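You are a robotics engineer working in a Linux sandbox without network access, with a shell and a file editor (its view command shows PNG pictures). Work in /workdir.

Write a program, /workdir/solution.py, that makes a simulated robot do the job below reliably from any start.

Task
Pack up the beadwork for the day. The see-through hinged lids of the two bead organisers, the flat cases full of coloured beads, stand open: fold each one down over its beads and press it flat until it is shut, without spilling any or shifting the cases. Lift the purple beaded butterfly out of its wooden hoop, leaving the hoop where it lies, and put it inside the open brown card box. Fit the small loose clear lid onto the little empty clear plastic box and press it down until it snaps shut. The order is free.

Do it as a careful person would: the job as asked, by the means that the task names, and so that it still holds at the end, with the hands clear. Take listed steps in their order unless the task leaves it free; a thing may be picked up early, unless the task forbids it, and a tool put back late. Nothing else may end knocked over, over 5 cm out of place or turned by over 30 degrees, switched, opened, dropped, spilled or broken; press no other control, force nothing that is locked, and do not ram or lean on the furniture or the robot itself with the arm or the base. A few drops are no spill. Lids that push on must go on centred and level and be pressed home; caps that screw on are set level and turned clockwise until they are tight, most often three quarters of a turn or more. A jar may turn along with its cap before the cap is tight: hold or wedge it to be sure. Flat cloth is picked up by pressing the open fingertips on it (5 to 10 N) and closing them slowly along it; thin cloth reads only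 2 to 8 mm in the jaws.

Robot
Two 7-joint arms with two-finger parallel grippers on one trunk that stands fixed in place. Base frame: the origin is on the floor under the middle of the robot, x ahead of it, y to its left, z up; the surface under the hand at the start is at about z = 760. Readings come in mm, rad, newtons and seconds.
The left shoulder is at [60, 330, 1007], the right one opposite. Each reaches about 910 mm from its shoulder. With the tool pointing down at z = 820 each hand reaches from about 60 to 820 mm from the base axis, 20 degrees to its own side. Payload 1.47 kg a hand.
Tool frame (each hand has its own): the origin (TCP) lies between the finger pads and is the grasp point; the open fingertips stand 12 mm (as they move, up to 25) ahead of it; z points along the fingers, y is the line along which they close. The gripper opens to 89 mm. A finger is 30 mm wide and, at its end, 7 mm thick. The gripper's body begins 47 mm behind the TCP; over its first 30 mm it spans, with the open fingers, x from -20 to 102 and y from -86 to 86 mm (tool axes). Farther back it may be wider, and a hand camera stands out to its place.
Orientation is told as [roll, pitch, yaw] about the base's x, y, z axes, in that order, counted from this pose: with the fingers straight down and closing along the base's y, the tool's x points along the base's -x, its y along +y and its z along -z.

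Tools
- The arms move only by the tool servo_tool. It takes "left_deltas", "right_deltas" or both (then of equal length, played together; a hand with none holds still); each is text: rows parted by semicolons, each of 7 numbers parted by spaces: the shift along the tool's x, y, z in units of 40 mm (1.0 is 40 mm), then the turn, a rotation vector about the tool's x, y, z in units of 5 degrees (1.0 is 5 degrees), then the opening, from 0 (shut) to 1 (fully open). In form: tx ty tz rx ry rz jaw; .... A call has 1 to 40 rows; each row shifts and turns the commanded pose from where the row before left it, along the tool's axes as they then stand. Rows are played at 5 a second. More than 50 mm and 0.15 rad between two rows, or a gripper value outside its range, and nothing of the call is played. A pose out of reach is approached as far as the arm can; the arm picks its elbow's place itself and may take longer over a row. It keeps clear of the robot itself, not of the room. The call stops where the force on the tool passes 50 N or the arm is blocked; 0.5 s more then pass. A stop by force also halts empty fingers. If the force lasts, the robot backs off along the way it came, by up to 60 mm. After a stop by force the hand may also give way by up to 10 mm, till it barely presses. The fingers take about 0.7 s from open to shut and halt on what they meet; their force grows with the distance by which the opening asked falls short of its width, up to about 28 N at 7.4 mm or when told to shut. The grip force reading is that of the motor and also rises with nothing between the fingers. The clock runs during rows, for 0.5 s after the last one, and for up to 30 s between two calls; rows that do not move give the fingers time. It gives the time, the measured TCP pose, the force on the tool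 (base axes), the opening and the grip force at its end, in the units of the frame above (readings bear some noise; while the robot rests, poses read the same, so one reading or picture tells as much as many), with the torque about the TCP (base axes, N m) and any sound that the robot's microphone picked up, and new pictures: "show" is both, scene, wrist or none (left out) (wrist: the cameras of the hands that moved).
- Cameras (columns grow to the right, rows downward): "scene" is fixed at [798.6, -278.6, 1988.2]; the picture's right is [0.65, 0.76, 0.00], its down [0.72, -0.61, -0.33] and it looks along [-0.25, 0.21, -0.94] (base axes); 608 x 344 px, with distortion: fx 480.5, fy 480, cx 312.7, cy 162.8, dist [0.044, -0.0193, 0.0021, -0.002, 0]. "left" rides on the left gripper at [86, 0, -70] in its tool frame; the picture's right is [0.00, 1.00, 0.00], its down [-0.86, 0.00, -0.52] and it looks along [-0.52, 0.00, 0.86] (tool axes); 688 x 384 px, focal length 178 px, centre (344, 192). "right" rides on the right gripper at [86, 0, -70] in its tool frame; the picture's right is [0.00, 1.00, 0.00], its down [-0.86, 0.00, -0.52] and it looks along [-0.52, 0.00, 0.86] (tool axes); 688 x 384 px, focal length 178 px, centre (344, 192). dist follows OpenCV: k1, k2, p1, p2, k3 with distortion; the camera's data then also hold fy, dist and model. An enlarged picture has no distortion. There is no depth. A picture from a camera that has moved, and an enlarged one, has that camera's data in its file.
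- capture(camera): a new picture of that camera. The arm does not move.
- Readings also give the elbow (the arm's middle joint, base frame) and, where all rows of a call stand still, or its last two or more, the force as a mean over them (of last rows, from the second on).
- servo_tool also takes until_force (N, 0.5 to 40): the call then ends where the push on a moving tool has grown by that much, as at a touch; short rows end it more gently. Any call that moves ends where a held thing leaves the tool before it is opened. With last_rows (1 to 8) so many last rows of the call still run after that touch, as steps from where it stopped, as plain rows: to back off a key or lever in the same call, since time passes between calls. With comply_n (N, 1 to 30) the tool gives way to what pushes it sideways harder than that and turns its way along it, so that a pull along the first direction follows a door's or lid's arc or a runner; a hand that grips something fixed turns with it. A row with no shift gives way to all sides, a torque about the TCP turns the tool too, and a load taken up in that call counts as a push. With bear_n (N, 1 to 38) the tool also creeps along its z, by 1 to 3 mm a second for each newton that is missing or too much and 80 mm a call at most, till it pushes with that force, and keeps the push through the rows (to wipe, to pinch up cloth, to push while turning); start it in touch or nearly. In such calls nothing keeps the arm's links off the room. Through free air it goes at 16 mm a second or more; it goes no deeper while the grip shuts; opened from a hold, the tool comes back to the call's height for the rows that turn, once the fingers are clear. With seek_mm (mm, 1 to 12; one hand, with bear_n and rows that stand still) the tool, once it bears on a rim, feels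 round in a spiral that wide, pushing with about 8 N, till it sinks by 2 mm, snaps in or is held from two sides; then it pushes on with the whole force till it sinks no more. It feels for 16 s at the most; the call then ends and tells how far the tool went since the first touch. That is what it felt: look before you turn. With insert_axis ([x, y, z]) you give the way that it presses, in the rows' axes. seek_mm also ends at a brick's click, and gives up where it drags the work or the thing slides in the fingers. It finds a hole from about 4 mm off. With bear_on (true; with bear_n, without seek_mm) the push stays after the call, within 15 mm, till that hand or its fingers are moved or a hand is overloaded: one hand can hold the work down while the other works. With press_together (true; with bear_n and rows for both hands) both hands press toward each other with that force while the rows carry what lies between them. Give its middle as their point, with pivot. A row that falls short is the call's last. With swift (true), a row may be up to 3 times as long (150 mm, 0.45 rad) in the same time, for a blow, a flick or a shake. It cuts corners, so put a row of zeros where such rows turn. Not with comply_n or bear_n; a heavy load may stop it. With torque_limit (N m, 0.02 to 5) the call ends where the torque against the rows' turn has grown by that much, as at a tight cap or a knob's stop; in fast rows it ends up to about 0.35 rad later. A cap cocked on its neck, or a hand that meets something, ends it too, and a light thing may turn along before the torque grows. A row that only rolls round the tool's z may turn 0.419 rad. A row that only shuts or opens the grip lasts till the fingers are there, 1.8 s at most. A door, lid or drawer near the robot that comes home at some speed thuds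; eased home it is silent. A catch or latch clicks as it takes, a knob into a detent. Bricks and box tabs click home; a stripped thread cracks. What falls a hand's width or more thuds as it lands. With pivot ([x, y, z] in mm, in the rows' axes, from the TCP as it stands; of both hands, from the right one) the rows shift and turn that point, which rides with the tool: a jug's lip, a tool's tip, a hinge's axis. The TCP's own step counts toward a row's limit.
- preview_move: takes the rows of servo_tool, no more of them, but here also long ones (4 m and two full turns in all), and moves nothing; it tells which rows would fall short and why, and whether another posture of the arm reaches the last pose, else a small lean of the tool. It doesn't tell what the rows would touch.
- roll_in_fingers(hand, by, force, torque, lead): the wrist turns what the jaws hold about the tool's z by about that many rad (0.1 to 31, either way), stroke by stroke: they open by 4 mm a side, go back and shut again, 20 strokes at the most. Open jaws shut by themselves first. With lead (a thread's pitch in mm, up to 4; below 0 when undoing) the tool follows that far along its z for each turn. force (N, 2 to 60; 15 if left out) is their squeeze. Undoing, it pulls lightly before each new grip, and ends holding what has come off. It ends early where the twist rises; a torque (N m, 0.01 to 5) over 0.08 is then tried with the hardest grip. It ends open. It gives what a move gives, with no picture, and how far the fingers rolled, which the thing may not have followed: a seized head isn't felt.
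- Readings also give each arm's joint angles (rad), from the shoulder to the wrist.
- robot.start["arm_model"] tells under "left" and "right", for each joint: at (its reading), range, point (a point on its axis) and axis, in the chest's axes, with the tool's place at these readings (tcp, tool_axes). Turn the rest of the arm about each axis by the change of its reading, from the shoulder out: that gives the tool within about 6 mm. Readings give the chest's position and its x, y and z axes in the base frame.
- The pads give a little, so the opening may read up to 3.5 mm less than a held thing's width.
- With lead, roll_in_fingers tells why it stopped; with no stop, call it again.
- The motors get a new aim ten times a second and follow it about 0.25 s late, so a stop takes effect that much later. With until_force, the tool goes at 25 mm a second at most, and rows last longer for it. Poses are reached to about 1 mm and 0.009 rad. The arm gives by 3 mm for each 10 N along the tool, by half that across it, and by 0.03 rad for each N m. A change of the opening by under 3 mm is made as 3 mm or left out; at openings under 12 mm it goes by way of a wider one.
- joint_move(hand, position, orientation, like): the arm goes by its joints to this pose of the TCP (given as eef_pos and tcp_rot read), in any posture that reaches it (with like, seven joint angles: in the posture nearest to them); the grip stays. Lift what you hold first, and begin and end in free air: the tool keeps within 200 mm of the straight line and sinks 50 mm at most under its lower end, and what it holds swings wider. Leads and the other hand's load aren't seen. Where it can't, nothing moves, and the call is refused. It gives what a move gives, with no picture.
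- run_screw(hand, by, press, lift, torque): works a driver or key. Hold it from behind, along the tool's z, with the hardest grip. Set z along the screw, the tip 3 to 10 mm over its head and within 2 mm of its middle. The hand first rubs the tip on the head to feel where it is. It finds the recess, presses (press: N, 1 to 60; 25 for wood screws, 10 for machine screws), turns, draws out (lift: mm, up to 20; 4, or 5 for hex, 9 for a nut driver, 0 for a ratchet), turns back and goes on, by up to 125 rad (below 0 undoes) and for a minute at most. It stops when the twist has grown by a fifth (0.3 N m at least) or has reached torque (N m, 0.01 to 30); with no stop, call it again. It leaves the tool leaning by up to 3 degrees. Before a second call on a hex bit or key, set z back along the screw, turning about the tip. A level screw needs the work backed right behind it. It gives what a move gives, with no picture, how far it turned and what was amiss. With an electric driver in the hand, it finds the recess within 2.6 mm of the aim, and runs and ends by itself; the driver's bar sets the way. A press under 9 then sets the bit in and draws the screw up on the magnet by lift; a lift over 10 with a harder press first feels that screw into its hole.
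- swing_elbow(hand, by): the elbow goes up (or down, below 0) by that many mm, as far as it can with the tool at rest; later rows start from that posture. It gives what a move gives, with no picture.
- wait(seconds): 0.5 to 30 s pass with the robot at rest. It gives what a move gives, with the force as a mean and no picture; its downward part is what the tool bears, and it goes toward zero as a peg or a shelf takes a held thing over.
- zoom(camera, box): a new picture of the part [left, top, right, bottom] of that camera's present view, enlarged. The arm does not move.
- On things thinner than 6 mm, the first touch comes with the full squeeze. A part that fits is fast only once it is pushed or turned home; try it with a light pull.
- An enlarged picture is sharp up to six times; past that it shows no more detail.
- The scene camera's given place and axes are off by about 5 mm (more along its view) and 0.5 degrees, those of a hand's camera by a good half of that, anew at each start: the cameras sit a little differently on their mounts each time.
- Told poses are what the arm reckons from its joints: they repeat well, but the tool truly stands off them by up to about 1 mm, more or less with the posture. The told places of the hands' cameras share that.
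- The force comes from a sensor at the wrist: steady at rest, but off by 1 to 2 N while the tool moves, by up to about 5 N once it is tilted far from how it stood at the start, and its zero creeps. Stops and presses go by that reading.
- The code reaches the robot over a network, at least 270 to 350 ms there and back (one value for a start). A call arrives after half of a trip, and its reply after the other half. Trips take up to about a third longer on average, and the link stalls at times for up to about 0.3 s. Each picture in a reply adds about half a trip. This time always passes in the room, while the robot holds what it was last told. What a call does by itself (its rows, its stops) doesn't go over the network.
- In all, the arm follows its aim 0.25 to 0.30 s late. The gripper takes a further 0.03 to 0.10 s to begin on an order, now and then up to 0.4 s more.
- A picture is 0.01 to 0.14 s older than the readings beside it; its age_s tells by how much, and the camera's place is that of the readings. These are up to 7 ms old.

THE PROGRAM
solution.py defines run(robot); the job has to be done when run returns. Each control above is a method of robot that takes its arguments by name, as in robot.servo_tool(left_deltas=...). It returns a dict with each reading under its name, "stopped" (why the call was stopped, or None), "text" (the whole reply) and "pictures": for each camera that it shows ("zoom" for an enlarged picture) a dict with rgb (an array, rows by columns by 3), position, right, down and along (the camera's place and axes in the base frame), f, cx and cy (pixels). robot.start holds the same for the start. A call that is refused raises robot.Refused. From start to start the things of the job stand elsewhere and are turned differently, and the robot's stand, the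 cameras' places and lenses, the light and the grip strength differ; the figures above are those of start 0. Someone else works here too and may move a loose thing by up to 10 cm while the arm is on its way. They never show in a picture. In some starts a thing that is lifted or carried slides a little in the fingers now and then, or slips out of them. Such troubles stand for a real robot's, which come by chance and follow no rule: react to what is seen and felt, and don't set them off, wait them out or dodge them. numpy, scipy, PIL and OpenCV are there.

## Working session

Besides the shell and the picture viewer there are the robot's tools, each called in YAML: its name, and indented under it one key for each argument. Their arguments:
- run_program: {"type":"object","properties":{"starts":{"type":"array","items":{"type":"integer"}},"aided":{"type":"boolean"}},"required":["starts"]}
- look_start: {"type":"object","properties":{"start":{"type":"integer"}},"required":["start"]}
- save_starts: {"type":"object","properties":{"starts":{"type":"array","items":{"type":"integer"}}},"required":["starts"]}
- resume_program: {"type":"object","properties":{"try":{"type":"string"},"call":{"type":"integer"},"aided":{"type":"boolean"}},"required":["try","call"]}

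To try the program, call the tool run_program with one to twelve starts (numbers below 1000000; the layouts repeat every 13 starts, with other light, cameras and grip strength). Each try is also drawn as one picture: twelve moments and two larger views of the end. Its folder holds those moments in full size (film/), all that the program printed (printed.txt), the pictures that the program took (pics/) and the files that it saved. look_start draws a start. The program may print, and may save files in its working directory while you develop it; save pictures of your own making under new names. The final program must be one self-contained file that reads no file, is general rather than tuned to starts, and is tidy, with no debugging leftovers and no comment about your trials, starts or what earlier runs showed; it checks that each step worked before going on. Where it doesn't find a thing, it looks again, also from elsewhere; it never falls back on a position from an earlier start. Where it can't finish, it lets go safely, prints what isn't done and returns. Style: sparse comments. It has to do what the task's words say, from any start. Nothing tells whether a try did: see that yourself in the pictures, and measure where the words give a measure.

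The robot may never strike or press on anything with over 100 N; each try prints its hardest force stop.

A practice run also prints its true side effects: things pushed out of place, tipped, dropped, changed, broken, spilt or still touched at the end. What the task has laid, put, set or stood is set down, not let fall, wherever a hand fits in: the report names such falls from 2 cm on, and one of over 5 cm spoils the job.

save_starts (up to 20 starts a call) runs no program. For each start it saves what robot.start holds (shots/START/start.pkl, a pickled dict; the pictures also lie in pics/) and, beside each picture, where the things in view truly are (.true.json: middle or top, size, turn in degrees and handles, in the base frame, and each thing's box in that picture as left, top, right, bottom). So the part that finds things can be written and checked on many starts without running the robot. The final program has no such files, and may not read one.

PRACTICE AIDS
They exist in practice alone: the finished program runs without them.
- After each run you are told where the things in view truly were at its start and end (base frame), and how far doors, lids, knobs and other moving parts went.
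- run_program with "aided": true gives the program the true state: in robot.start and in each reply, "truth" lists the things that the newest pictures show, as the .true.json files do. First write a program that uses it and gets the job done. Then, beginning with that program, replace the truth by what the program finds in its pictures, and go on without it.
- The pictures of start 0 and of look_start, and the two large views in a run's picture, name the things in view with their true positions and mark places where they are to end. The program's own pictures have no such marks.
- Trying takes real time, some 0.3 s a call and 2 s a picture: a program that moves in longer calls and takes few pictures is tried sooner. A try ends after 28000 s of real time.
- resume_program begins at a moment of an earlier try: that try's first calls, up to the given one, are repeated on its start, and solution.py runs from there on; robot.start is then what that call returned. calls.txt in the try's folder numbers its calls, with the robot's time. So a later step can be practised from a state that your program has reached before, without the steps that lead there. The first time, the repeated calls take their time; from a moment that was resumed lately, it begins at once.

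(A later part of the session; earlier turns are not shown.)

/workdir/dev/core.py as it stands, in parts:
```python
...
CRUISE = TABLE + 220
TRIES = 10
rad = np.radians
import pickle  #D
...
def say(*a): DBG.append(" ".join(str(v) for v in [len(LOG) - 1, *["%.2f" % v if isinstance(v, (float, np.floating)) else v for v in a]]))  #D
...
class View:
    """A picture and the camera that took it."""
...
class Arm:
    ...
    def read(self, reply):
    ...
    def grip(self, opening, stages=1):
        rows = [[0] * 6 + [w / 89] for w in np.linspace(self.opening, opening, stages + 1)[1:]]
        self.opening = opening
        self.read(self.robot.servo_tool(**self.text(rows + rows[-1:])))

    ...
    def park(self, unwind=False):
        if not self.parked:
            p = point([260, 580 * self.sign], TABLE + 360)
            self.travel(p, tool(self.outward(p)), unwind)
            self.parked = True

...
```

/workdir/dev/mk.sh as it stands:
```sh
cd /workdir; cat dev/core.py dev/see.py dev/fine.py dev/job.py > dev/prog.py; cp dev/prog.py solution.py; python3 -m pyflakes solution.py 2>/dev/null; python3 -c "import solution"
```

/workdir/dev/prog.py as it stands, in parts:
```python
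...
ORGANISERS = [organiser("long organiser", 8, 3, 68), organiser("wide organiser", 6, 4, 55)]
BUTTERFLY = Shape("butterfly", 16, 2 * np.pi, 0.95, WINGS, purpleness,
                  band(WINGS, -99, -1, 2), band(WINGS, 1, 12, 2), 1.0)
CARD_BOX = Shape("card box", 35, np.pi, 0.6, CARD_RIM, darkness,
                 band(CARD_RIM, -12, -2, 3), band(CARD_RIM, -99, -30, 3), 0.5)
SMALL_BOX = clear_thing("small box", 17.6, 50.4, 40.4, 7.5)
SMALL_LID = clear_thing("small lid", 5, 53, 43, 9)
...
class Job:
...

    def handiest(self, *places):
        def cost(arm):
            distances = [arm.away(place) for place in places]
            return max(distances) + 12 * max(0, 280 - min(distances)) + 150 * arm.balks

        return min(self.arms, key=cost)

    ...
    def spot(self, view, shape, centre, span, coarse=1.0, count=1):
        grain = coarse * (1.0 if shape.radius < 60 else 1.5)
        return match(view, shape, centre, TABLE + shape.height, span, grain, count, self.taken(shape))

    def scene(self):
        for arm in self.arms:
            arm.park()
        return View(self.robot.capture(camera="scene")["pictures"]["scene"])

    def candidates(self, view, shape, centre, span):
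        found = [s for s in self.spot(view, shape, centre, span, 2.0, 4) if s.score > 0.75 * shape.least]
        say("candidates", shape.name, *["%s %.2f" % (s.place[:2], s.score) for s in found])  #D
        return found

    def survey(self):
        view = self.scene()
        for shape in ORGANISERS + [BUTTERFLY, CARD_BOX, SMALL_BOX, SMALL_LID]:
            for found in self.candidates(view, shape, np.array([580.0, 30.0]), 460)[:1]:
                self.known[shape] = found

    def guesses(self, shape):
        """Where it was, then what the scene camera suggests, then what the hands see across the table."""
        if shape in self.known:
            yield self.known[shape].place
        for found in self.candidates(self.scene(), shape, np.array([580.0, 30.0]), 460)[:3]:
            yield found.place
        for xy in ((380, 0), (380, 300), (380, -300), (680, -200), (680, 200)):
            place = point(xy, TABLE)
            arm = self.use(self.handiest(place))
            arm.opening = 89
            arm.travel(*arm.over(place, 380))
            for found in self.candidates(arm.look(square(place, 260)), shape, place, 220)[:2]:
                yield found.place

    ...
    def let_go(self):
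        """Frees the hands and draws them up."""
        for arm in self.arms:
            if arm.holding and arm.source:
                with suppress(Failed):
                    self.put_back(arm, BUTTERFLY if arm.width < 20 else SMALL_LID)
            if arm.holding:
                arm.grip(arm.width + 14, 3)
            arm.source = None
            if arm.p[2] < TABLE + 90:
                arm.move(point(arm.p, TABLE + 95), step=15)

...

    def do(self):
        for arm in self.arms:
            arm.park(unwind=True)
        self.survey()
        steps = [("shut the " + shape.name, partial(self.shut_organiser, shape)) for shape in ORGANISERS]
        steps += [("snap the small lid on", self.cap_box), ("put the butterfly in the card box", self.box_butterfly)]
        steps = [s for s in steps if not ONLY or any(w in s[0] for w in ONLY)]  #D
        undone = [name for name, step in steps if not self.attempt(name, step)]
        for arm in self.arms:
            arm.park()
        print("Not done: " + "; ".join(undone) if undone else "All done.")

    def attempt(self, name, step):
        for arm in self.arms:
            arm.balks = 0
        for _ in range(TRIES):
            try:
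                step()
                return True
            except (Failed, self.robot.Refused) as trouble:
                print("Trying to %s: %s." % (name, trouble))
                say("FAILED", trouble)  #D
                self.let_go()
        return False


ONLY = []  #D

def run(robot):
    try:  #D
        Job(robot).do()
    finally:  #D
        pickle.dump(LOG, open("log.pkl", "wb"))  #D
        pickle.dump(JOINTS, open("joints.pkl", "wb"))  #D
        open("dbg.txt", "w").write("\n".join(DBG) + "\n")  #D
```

```bash
cd /workdir && python3 - <<'EOF'
s=open('dev/job.py').read()
old=s[s.index("    def do(self):"):s.index("    def attempt(self, name, step):")]
new='''    def clear_hands(self):
        for arm in self.arms:
            arm.park()

    def do(self):
        steps = [("look over the table", self.survey)]
        steps += [("shut the " + shape.name, partial(self.shut_organiser, shape)) for shape in ORGANISERS]
        steps += [("snap the small lid on", self.cap_box),
                  ("put the butterfly in the card box", self.box_butterfly),
                  ("take the hands away", self.clear_hands)]
        steps = [s for s in steps if not ONLY or any(w in s[0] for w in ONLY + ["look", "hands"])]  #D
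        undone = [name for name, step in steps if not self.attempt(name, step)]
        print("Not done: " + "; ".join(undone) if undone else "All done.")

'''
s=s.replace(old,new)
old=s[s.index("    def scene(self):"):s.index("    def guesses(self, shape):")]
new='''    def scene(self):
        self.clear_hands()
        return View(self.robot.capture(camera="scene")["pictures"]["scene"])

    def candidates(self, view, shape, centre=WORKSPACE, span=460):
        found = [s for s in self.spot(view, shape, centre, span, 2.0, 4) if s.score > 0.75 * shape.least]
        say("candidates", shape.name, *["%s %.2f" % (s.place[:2], s.score) for s in found])  #D
        return found

    def survey(self):
        for arm in self.arms:
            arm.park(unwind=True)
        view = self.scene()
        for shape in ORGANISERS + [BUTTERFLY, CARD_BOX, SMALL_BOX, SMALL_LID]:
            for found in self.candidates(view, shape)[:1]:
                self.known[shape] = found

'''
s=s.replace(old,new)
s=s.replace("self.candidates(self.scene(), shape, np.array([580.0, 30.0]), 460)[:3]","self.candidates(self.scene(), shape)[:3]")
s=s.replace("arm.grip(arm.width + 14, 3)","arm.grip(min(arm.width + 14, 89), 3)")
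s=s.replace('''    def clear_hands(self):
        for arm in self.arms:
            arm.park()

    def do''','''    def do''')
s=s.replace('''    def handiest(self''','''    def clear_hands(self):
        for arm in self.arms:
            arm.park()

    def handiest(self''')
open('dev/job.py','w').write(s)
s=open('dev/core.py').read()
s=s.replace("TRIES = 10\n","WORKSPACE = np.array([580.0, 30.0])\nTRIES = 10\n")
open('dev/core.py','w').write(s)
EOF
cat > dev/final.py <<'EOF'
import re
s=open('/workdir/dev/prog.py').read()
s='\n'.join(l for l in s.split('\n') if not l.rstrip().endswith('#D'))
s=s.replace("def run(robot):\n        Job","def run(robot):\n    Job")
s=re.sub(r'\n{4,}','\n\n\n',s).rstrip()+'\n'
open('/workdir/solution.py','w').write(s)
EOF
sh dev/mk.sh; python3 dev/final.py; python3 -m pyflakes solution.py; python3 -c "import solution"; wc -l solution.py; awk 'length>120' solution.py; sed -n '/^class Job/,$p' solution.py
```

```text
1102 solution.py
class Job:
    def __init__(self, robot):
        self.robot = robot
        self.arms = [Arm(robot, "left"), Arm(robot, "right")]
        self.known = {}
        self.lid_home, self.told_apart = None, False

    def use(self, arm):
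        for other in self.arms:
            if other is not arm:
                other.park()
        if not arm.calibrated:
            arm.calibrate()
        return arm

    def clear_hands(self):
        for arm in self.arms:
            arm.park()

    def handiest(self, *places):
        def cost(arm):
            distances = [arm.away(place) for place in places]
            return max(distances) + 12 * max(0, 280 - min(distances)) + 150 * arm.balks

        return min(self.arms, key=cost)

    def taken(self, shape):
        """Outlines of the known things that could be mistaken for this one."""
        others = {BUTTERFLY: [], SMALL_LID: ORGANISERS + [SMALL_BOX], ORGANISERS[0]: [], ORGANISERS[1]: ORGANISERS[:1]}
        return [s.place[:2] + 1.1 * o.outline[0] @ spin(s.angle)[:2, :2].T
                for o, s in self.known.items() if o in others.get(shape, ORGANISERS)]

    def spot(self, view, shape, centre, span, coarse=1.0, count=1):
        grain = coarse * (1.0 if shape.radius < 60 else 1.5)
        return match(view, shape, centre, TABLE + shape.height, span, grain, count, self.taken(shape))

    def scene(self):
        self.clear_hands()
        return View(self.robot.capture(camera="scene")["pictures"]["scene"])

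    def candidates(self, view, shape, centre=WORKSPACE, span=460):
        found = [s for s in self.spot(view, shape, centre, span, 2.0, 4) if s.score > 0.75 * shape.least]
        return found

    def survey(self):
        for arm in self.arms:
            arm.park(unwind=True)
        view = self.scene()
        for shape in ORGANISERS + [BUTTERFLY, CARD_BOX, SMALL_BOX, SMALL_LID]:
            for found in self.candidates(view, shape)[:1]:
                self.known[shape] = found

    def guesses(self, shape):
        """Where it was, then what the scene camera suggests, then what the hands see across the table."""
        if shape in self.known:
            yield self.known[shape].place
        for found in self.candidates(self.scene(), shape)[:3]:
            yield found.place
        for xy in ((380, 0), (380, 300), (380, -300), (680, -200), (680, 200)):
            place = point(xy, TABLE)
            arm = self.use(self.handiest(place))
            arm.opening = 89
            arm.travel(*arm.over(place, 380))
            for found in self.candidates(arm.look(square(place, 260)), shape, place, 220)[:2]:
                yield found.place

    def find(self, shape, arm=None):
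        """Brings a hand's camera over the thing; gives the arm, the view and the sighting."""
        for place in self.guesses(shape):
            looker = self.use(arm or self.handiest(place))
            looker.opening = 89
            for _ in range(4):
                if shape in (SMALL_BOX, SMALL_LID):
                    pose = looker.beside(place, 150)
                else:
                    pose = looker.over(place - 45 * toward(looker.outward(place)) * (shape in ORGANISERS), 330)
                looker.travel(*pose)
                view, found = self.sight(looker, shape, place)
                if found is None:
                    break
                if gap(found.place, place) < 30:
                    self.known[shape] = found
                    return looker, view, found
                place = found.place
        raise Failed("the %s is not to be seen" % shape.name)

    def sight(self, arm, shape, place, leniency=1.0):
        """Looks for the thing at the place, then round about it."""
        for span in (25, 125):
            view = arm.look(square(place, span + 0.85 * shape.radius))
            for found in self.spot(view, shape, place, span, count=1 if span < 50 else 3):
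                if found.score > leniency * shape.least and self.genuine(view, shape, found):
                    return view, found
        return view, None

    def genuine(self, view, shape, found):
        """Checks a small clear thing by its rim, and sharpens its place."""
        if shape not in (SMALL_BOX, SMALL_LID):
            return True
        pose, share = max((fit_rim(view, shape, Pose(found.place, spin(found.angle + quarter)))
                           for quarter in (0, np.pi / 2)), key=lambda fit: fit[1])
        found.place, found.angle, found.opacity = pose.p, bearing(pose.R[:, 0]), opacity(view, pose)
        return share > (0.4 if found.score > 1.05 else 0.6)

    def still_there(self, arm, shape, found, slack):
        """A fresh sighting; fails if the thing has gone further than slack."""
        fresh = self.sight(arm, shape, found.place)[1]
        if fresh:
            self.known[shape] = fresh
        if not fresh or gap(fresh.place, found.place) > slack:
            raise Failed("the %s is no longer where it was" % shape.name)
        return fresh

    def carry(self, arm, shape, way, step=20.0):
        arm.follow(way, step=step, angle=0.09)
        if not arm.holding:
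            self.known[shape].place = point(arm.p, TABLE + shape.height)
            raise Failed("the %s slipped out" % shape.name)
        if np.linalg.norm(arm.p - way[-1][0]) > 7:
            arm.balks += 1
            raise Failed("the %s hand did not get there" % arm.side)

    def put_back(self, arm, shape):
        """Sets what the hand holds down where it came from."""
        (p, R, lift), arm.source = arm.source, None
        above = arm.within_reach(p + lift * UP, R, 3)
        rise = point(arm.aim_p, max(arm.aim_p[2], above[0][2])), arm.aim_R
        self.carry(arm, shape, [rise] + arm.arc(rise, above))
        arm.follow([(p, R), (p - 40 * UP, R)], step=2, until_force=1.5)
        self.known[shape].place = point(p, TABLE + shape.height)

    def let_go(self):
        """Frees the hands and draws them up."""
        for arm in self.arms:
            if arm.holding and arm.source:
                with suppress(Failed):
                    self.put_back(arm, BUTTERFLY if arm.width < 20 else SMALL_LID)
            if arm.holding:
                arm.grip(min(arm.width + 14, 89), 3)
            arm.source = None
            if arm.p[2] < TABLE + 90:
                arm.move(point(arm.p, TABLE + 95), step=15)

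    # ------------------------------------------------------------ organisers

    def shut_organiser(self, shape):
        arm, view, found = self.find(shape)
        d = closing_direction(view, shape, found)
        R, span = tool(bearing(d), rad(25)), shape.width + 6

        def on_lid(degrees, r, clear):
            """The shut fingers this far off the lid's outer face, r from the hinge."""
            a = rad(degrees)
            up, out = np.cos(a) * d + np.sin(a) * UP, np.cos(a) * UP - np.sin(a) * d
            hinge = point(found.place - (shape.width / 2 + 3) * d, TABLE + 21)
            return hinge + r * up + (clear + 15 * abs(out @ R[:, 0])) * out - 25 * R[:, 2], R

        def height(r, force=0):
            """Feels how high the lid lies there, then presses on it."""
            arm.move(*on_lid(0, r, 18), step=25)
            if not arm.touch(20, 1.5, 1.0):
                raise Failed("no lid on the %s" % shape.name)
            start = arm.p.copy()
            level = (start + R @ [-15, 0, 25])[2] - TABLE
            if force and level < 36:
                # The arm gives outward under load; aiming inward keeps the case from sliding.
                arm.touch(45, force, 1.2, -0.22 * toward(arm.outward(start)) - UP)
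            arm.move(start + 12 * UP, step=10)
            return level

        arm.opening = 0
        behind = on_lid(112, span - 30, 10)[0]
        arm.travel(point(behind, CRUISE), R)
        found = self.still_there(arm, shape, found, 12)
        if arm.move(behind, step=5, until_force=5):
            raise Failed("something is behind the lid of the %s" % shape.name)
        if arm.follow([on_lid(a, span - 30, 8) for a in (105, 92, 80, 70, 60, 50)], step=5, until_force=8):
            raise Failed("the lid of the %s does not fold" % shape.name)
        arm.move(*on_lid(0, span - 30, 110))
        found = self.still_there(arm, shape, found, 12)
        arm.move(on_lid(0, span - 2, 60)[0])
        for force in (28, 36):
            height(span - 2, force)
            front, back = height(span - 2), height(35)
            if 23 < front < back + 0.9:
                return
        raise Failed("the lid of the %s does not catch" % shape.name)

    # ------------------------------------------------------------ butterfly

    def measure_butterfly(self, arm, found):
        p, R = arm.over(found.place, 195)
        views = []
        for side in (1, -1):
            arm.move(*arm.within_reach(p + side * 60 * R[:, 1], R))
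            views.append(arm.look(square(found.place, 85)))
        fits = (fit_butterfly(views, Pose(point(found.place, TABLE + z), spin(found.angle)), [5, 5, 10, 10, 15, 5])
                for z in (14, 32))
        pose, share = max(fits, key=lambda fit: fit[1])
        if share < 0.3:
            raise Failed("the butterfly is no longer where it was")
        return pose

    @staticmethod
    def pinch(pose, heading, lean):
        """The hand's pose that has the fingers' lowest corners beside the butterfly's body."""
        R = pose.R @ tool(heading, lean)
        return pose.at([5, 0, 0]) - R @ [-15, 0, 25], R

    def pinches(self, arm, pose):
        """The headings and leans at which this arm reaches the butterfly, the most upright first."""
        for lean, heading in product(rad(range(15, 60, 5)), (0, np.pi)):
            p, R = self.pinch(pose, heading, lean)
            if arm.reaches(p, R, 5) and abs(wrap(bearing(R[:, 0]) - arm.outward(p))) < rad(150):
                yield heading, lean

    def lift_butterfly(self):
        """Pinches its body; gives the arm, and the butterfly's pose in the hand."""
        def ease(arm):
            leans = [lean for _, lean in self.pinches(arm, found.pose())]
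            return min(leans + [9]) + 0.3 * arm.balks, arm.away(found.place)

        looker, _, found = self.find(BUTTERFLY)
        arm = min(self.arms, key=ease)
        if arm is not looker:
            found = self.find(BUTTERFLY, arm)[2]
        pose = self.measure_butterfly(arm, found)
        for heading, lean in self.pinches(arm, pose):
            p, R = self.pinch(pose, heading, lean)
            way = arm.arc((arm.aim_p, arm.aim_R), (p + 45 * UP, R))
            if arm.can(way + [(p - 4 * UP, R)]):
                break
        else:
            arm.balks += 1
            raise Failed("the butterfly is out of reach")
        arm.opening = 24
        arm.follow(way)
        arm.move(p + 16 * UP, R, step=15)
        view = arm.look(pose.at([[35, 70, 0], [35, -70, 0], [-45, 0, 0]]))
        fresh, share = fit_butterfly([view], pose, [3, 3, 0.5, 0.5, 1, 3])
        if share < 0.25 or gap(fresh.p, pose.p) > 5:
            raise Failed("the butterfly is no longer where it was")
        p, R = self.pinch(fresh, heading, lean)
        arm.settle(p + 5 * UP, R, step=8)
        arm.touch(13, 1.5, 0.8)
        arm.grip(7, 5)
        arm.source = arm.p, arm.R, 75
        held = Pose(arm.p, arm.R).local(fresh)
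        # Drawn forward as it rises, in case a tail is tucked under the hoop.
        arm.follow([(arm.aim_p + 7 * toward(bearing(fresh.R[:, 0])) + z * UP, R) for z in (3.5, 15)], step=2.5)
        if not arm.holding:
            raise Failed("the fingers missed the butterfly")
        return arm, held

    def box_butterfly(self):
        box = self.find(CARD_BOX)[2]
        arm, held = self.lift_butterfly()
        height = TABLE + 90  # its wings hang down

        def in_box(angle, z):
            """The hand's pose that has the butterfly level in the middle of the box."""
            hull = np.vstack(WINGS + [FEELER]) @ spin(angle)[:2, :2].T
            middle = spin(box.angle) @ point((hull.max(0) + hull.min(0)) / 2, 0)
            return Pose(point(box.place - middle, z), spin(box.angle + angle)).hand(held)

        def awkward(angle):
            p, R = in_box(angle, height)
            twist = abs(wrap(bearing(R[:, 0]) - arm.outward(p)))
            return twist + 2 * (abs(np.sin(angle)) > 0.6) + max(0, 300 - arm.away(p - 247 * R[:, 2])) / 25

        rise = height - (arm.p + arm.R @ held.p)[2]
        self.carry(arm, BUTTERFLY, [arm.within_reach(arm.aim_p + rise * UP, arm.aim_R, 3)], 10)
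        for angle in sorted(rad([24, -24, 156, -156, 57, -57, 123, -123]), key=awkward):
            way = arm.arc((arm.aim_p, arm.aim_R), in_box(angle, height))
            if arm.can(way + [in_box(angle, TABLE)]):
                break
        else:
            arm.balks += 1
            raise Failed("the card box is out of reach")
        self.carry(arm, BUTTERFLY, way)
        for _ in range(4):
            fresh = self.sight(arm, CARD_BOX, box.place, 0.6)[1]
            if not fresh:
                raise Failed("the card box is no longer where it was")
            moved = gap(fresh.place, box.place) > 8
            fresh.angle = box.angle + wrap(fresh.angle - box.angle, np.pi)
            box = self.known[CARD_BOX] = fresh
            self.carry(arm, BUTTERFLY, [in_box(angle, height)])
            if not moved:
                break
        arm.settle(*in_box(angle, height - 10), step=8)
        arm.touch(80, 1.5, 2.0)
        arm.move(arm.aim_p + 1.2 * UP)
        arm.grip(22, 4)
        arm.source = None
        arm.move(point(arm.aim_p, TABLE + 90), step=10)
        self.known[BUTTERFLY].place = point(box.place, TABLE + BUTTERFLY.height)
        pose = self.measure_butterfly(arm, self.find(BUTTERFLY, arm)[2])
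        if gap(pose.p, box.place) > 35 or pose.p[2] > TABLE + 22:
            raise Failed("the butterfly does not lie in the box")

    # ------------------------------------------------------------ small lid

    @staticmethod
    def astride(arm, found, z):
        """The hand's pose that has the fingers on the long sides of the small box or lid."""
        out = arm.outward(found.place)
        return point(found.place, z), tool(out + wrap(found.angle - out, np.pi))

    def grip_lid(self, arm, lid):
        """Shuts the fingers; the lid is known by its width."""
        arm.grip(34, 3)
        if not arm.holding or arm.width < 42:
            return False
        self.lid_home = self.lid_home or Sighting(lid.place.copy(), lid.angle)
        p, R = self.astride(arm, self.lid_home, TABLE + 25)
        arm.source = p - (lid.place - arm.p) @ arm.R[:, 0] * R[:, 0], R, 45
        return True

    def lift_lid(self, arm, found):
        """Takes the lid by its long sides; gives its pose in the hand."""
        arm.opening = 49.5
        arm.follow(arm.arc((arm.aim_p, arm.aim_R), self.astride(arm, found, TABLE + 95)))
        arm.move(point(found.place, TABLE + 62))
        heading = found.angle
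        found = self.still_there(arm, SMALL_LID, found, 12)
        R = spin(wrap(found.angle - heading, np.pi)) @ arm.aim_R
        arm.settle(point(found.place, TABLE + 34), R, step=15)
        arm.touch(16)
        if arm.p[2] > TABLE + 28:
            raise Failed("the fingers came down on something")
        arm.move(arm.aim_p + 1.5 * UP)
        if not self.grip_lid(arm, found):
            if arm.holding and arm.width > 39:
                self.swap()
                self.told_apart = True
            raise Failed("the fingers missed the small lid")
        self.told_apart = True
        return Pose(np.array([0, 0, 24.4 - LID_DEPTH]), np.diag([1.0, -1.0, -1.0]))

    def clear_box(self):
        """Takes off a lid that may have fallen on the box or against it."""
        arm, _, box = self.find(SMALL_BOX, self.handiest(self.known[SMALL_BOX].place, self.lid_home.place))
        seen = self.spot(arm.look(square(box.place, 85)), SMALL_LID, box.place, 60, count=3)
        if seen and seen[0].score > 0.45:
            # It leans on the box: the fingers take its lower end.
            lid = self.known[SMALL_LID] = seen[0]
            away = bearing(lid.place - box.place)
            axis = away + wrap(lid.angle - away, np.pi / 2)
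            beyond = np.clip(48 - gap(lid.place, box.place), 0, 15)
            p, R = self.astride(arm, Sighting(lid.place + beyond * toward(axis), axis), TABLE + 26.5)
        else:
            lid = box
            p, R = self.astride(arm, box, TABLE + 32)
            p += np.clip((self.known[SMALL_LID].place - p) @ R[:, 0], -15, 15) * R[:, 0]
        arm.opening = 75
        arm.follow(arm.arc((arm.aim_p, arm.aim_R), (p + 40 * UP, R)))
        if not arm.touch(40, 1.5, 1.5) and self.grip_lid(arm, lid):
            self.put_back(arm, SMALL_LID)
        self.let_go()

    def turn_lid_over(self):
        """Stands it on its end, draws its top over and lets it lie down."""
        arm, _, lid = self.find(SMALL_LID)
        heading = bearing(self.astride(arm, lid, 0)[1][:, 0])

        def by_corners(height, lean):
            R = tool(heading, rad(lean))
            return point(lid.place + 12 * toward(heading), TABLE + height) - R @ [15, 0, 24.2], R

        arm.opening = 51
        arm.follow(arm.arc((arm.aim_p, arm.aim_R), by_corners(60, -25)))
        arm.settle(*by_corners(12, -25), step=15)
        arm.touch(18)
        arm.move(arm.aim_p + 1.5 * UP)
        arm.grip(34, 3)
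        arm.source = arm.p, arm.R, 15
        self.carry(arm, SMALL_LID, [by_corners(15, -25), by_corners(46, 20), by_corners(48, 55)], 10)
        arm.touch(22, 3)
        arm.move(arm.aim_p - 24 * toward(heading) - 6 * UP, step=2)
        arm.source = None
        self.let_go()
        lid.place -= 35 * toward(heading)

    def swap(self):
        self.known[SMALL_BOX], self.known[SMALL_LID] = self.known[SMALL_LID], self.known[SMALL_BOX]

    def find_box_and_lid(self):
        """They look alike, but less of the table shows through the box."""
        for _ in range(3):
            box = self.find(SMALL_BOX)[2]
            arm = self.handiest(box.place, self.known.get(SMALL_LID, box).place)
            lid = self.find(SMALL_LID, arm)[2]
            if lid.opacity > box.opacity and not self.told_apart:
                self.swap()
            elif arm is self.handiest(box.place, lid.place):
                break
        return arm, box, lid

    def cap_box(self):
        if self.lid_home and gap(self.known[SMALL_LID].place, self.known[SMALL_BOX].place) < 70:
            self.clear_box()
        arm, box, lid = self.find_box_and_lid()
        held = self.lift_lid(arm, lid)
        arm.snapped = False
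        carry = partial(self.carry, arm, SMALL_LID)

        def on_box(offset, tilt=0.0):
            """The hand's pose that has the lid's lower rim this far off the box's rim, one corner down."""
            out = arm.outward(box.place)
            frame = spin(out + wrap(box.angle - out, np.pi))
            R = frame @ turn(tilt * np.array([-0.066, 0.052, 0]))
            rim = point(box.place, TABLE + SMALL_BOX.height)
            return Pose(rim + frame @ offset + LID_DEPTH * R[:, 2], R).hand(held)

        def lid_height():
            return (arm.p + arm.R @ held.p)[2] - LID_DEPTH - TABLE - SMALL_BOX.height

        carry([(point(arm.aim_p, TABLE + 68), arm.aim_R)], 8)
        for corner in (1, -1, 1, -1):
            for _ in range(4):
                carry(arm.arc((arm.aim_p, arm.aim_R), on_box([-44, 0, 26])))
                view, fresh = self.sight(arm, SMALL_BOX, box.place)
                if not fresh:
                    raise Failed("the small box is no longer where it was")
                near = gap(fresh.place, box.place) < 8 and abs(wrap(fresh.angle - box.angle, np.pi)) < 0.15
                box = self.known[SMALL_BOX] = fresh
                if near:
                    break
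            hand = Pose(arm.p, arm.R)
            view = arm.look(square(hand.at(held.p), 38))
            pose, share = fit_rim(view, SMALL_LID, Pose(hand.at(held.p), hand.R @ held.R), [3, 0.3, 0.1, 0.1, 0.1, 0.3],
                                  lambda points: np.abs(points[:, 1]) < 20)
            held = hand.local(pose)

            # Hook one corner of the lid over the box's, draw it home and lay the lid level.
            over, home = corner * np.array([2.3, 2.3, 0]), corner * np.array([-1.8, -1.8, 0])
            carry([on_box(over + 12 * UP, corner)], 10)
            arm.settle(*on_box(over + 5 * UP, corner), step=5)
            arm.touch(8, 1.5, 0.6)
            z = lid_height()
            arm.move(*on_box(over + (z + 1.1) * UP, corner))
            arm.move(*on_box(home + (z + 1.1) * UP, corner), step=1.2)
            arm.follow([on_box(home + z * UP, corner / 2), on_box(home + (z - 1.3) * UP)], step=0.4, angle=0.02)
            arm.touch(5, 2.5, 0.6)
            if lid_height() < z - 1.0:
                for force in (12, 12):
                    if not arm.snapped:
                        arm.touch(8, force, 0.6)
            if arm.snapped:
                break
            carry([(arm.aim_p + 14 * UP, arm.aim_R)], 3)
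        else:
            # A fall may have left it upside down.
            self.let_go()
            self.turn_lid_over()
            raise Failed("the small lid does not snap on")
        arm.move(arm.aim_p + 2 * UP)
        arm.grip(56, 3)
        arm.source = None
        arm.move(point(arm.aim_p, TABLE + 95), step=10)

    # ------------------------------------------------------------ all of it

    def do(self):
        steps = [("look over the table", self.survey)]
        steps += [("shut the " + shape.name, partial(self.shut_organiser, shape)) for shape in ORGANISERS]
        steps += [("snap the small lid on", self.cap_box),
                  ("put the butterfly in the card box", self.box_butterfly),
                  ("take the hands away", self.clear_hands)]
        undone = [name for name, step in steps if not self.attempt(name, step)]
        print("Not done: " + "; ".join(undone) if undone else "All done.")

    def attempt(self, name, step):
        for arm in self.arms:
            arm.balks = 0
        for _ in range(TRIES):
            try:
                step()
                return True
            except (Failed, self.robot.Refused) as trouble:
                print("Trying to %s: %s." % (name, trouble))
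                self.let_go()
        return False


def run(robot):
    Job(robot).do()
python3.13: No module named pyflakes
```

```bash
cd /workdir && ls dev && wc -l dev/core.py dev/see.py dev/fine.py dev/job.py && cat dev/mk.sh dev/final.py
```

```text
core.py
dv.py
e1.py
e10.py
e11.py
e2.py
e3.py
e4.py
e5.py
e6.py
e7.py
e8.py
e9.py
final.py
fine.py
fly.pkl
inj.py
inj_b.py
job.py
jt.py
lib0.py
m0.png
m12.png
m6.png
mk.sh
mont.py
outl.py
prog.py
q1.py
q2.py
s1.py
s2.py
see.py
st.py
summ.py
summ2.py
t.png
t1.py
t10.py
t11.py
t12.py
t13.py
t14.py
t15.py
t16.py
t2.png
t2.py
t3.py
t4.py
t5.py
t6.py
t7.py
t8.py
t9.py
tile.py
util.py
x1.py
x2.py
x3.py
  315 dev/core.py
  171 dev/see.py
  140 dev/fine.py
  526 dev/job.py
 1152 total
cd /workdir; cat dev/core.py dev/see.py dev/fine.py dev/job.py > dev/prog.py; cp dev/prog.py solution.py; python3 -m pyflakes solution.py 2>/dev/null; python3 -c "import solution"
import re
s=open('/workdir/dev/prog.py').read()
s='\n'.join(l for l in s.split('\n') if not l.rstrip().endswith('#D'))
s=s.replace("def run(robot):\n        Job","def run(robot):\n    Job")
s=re.sub(r'\n{4,}','\n\n\n',s).rstrip()+'\n'
open('/workdir/solution.py','w').write(s)
```

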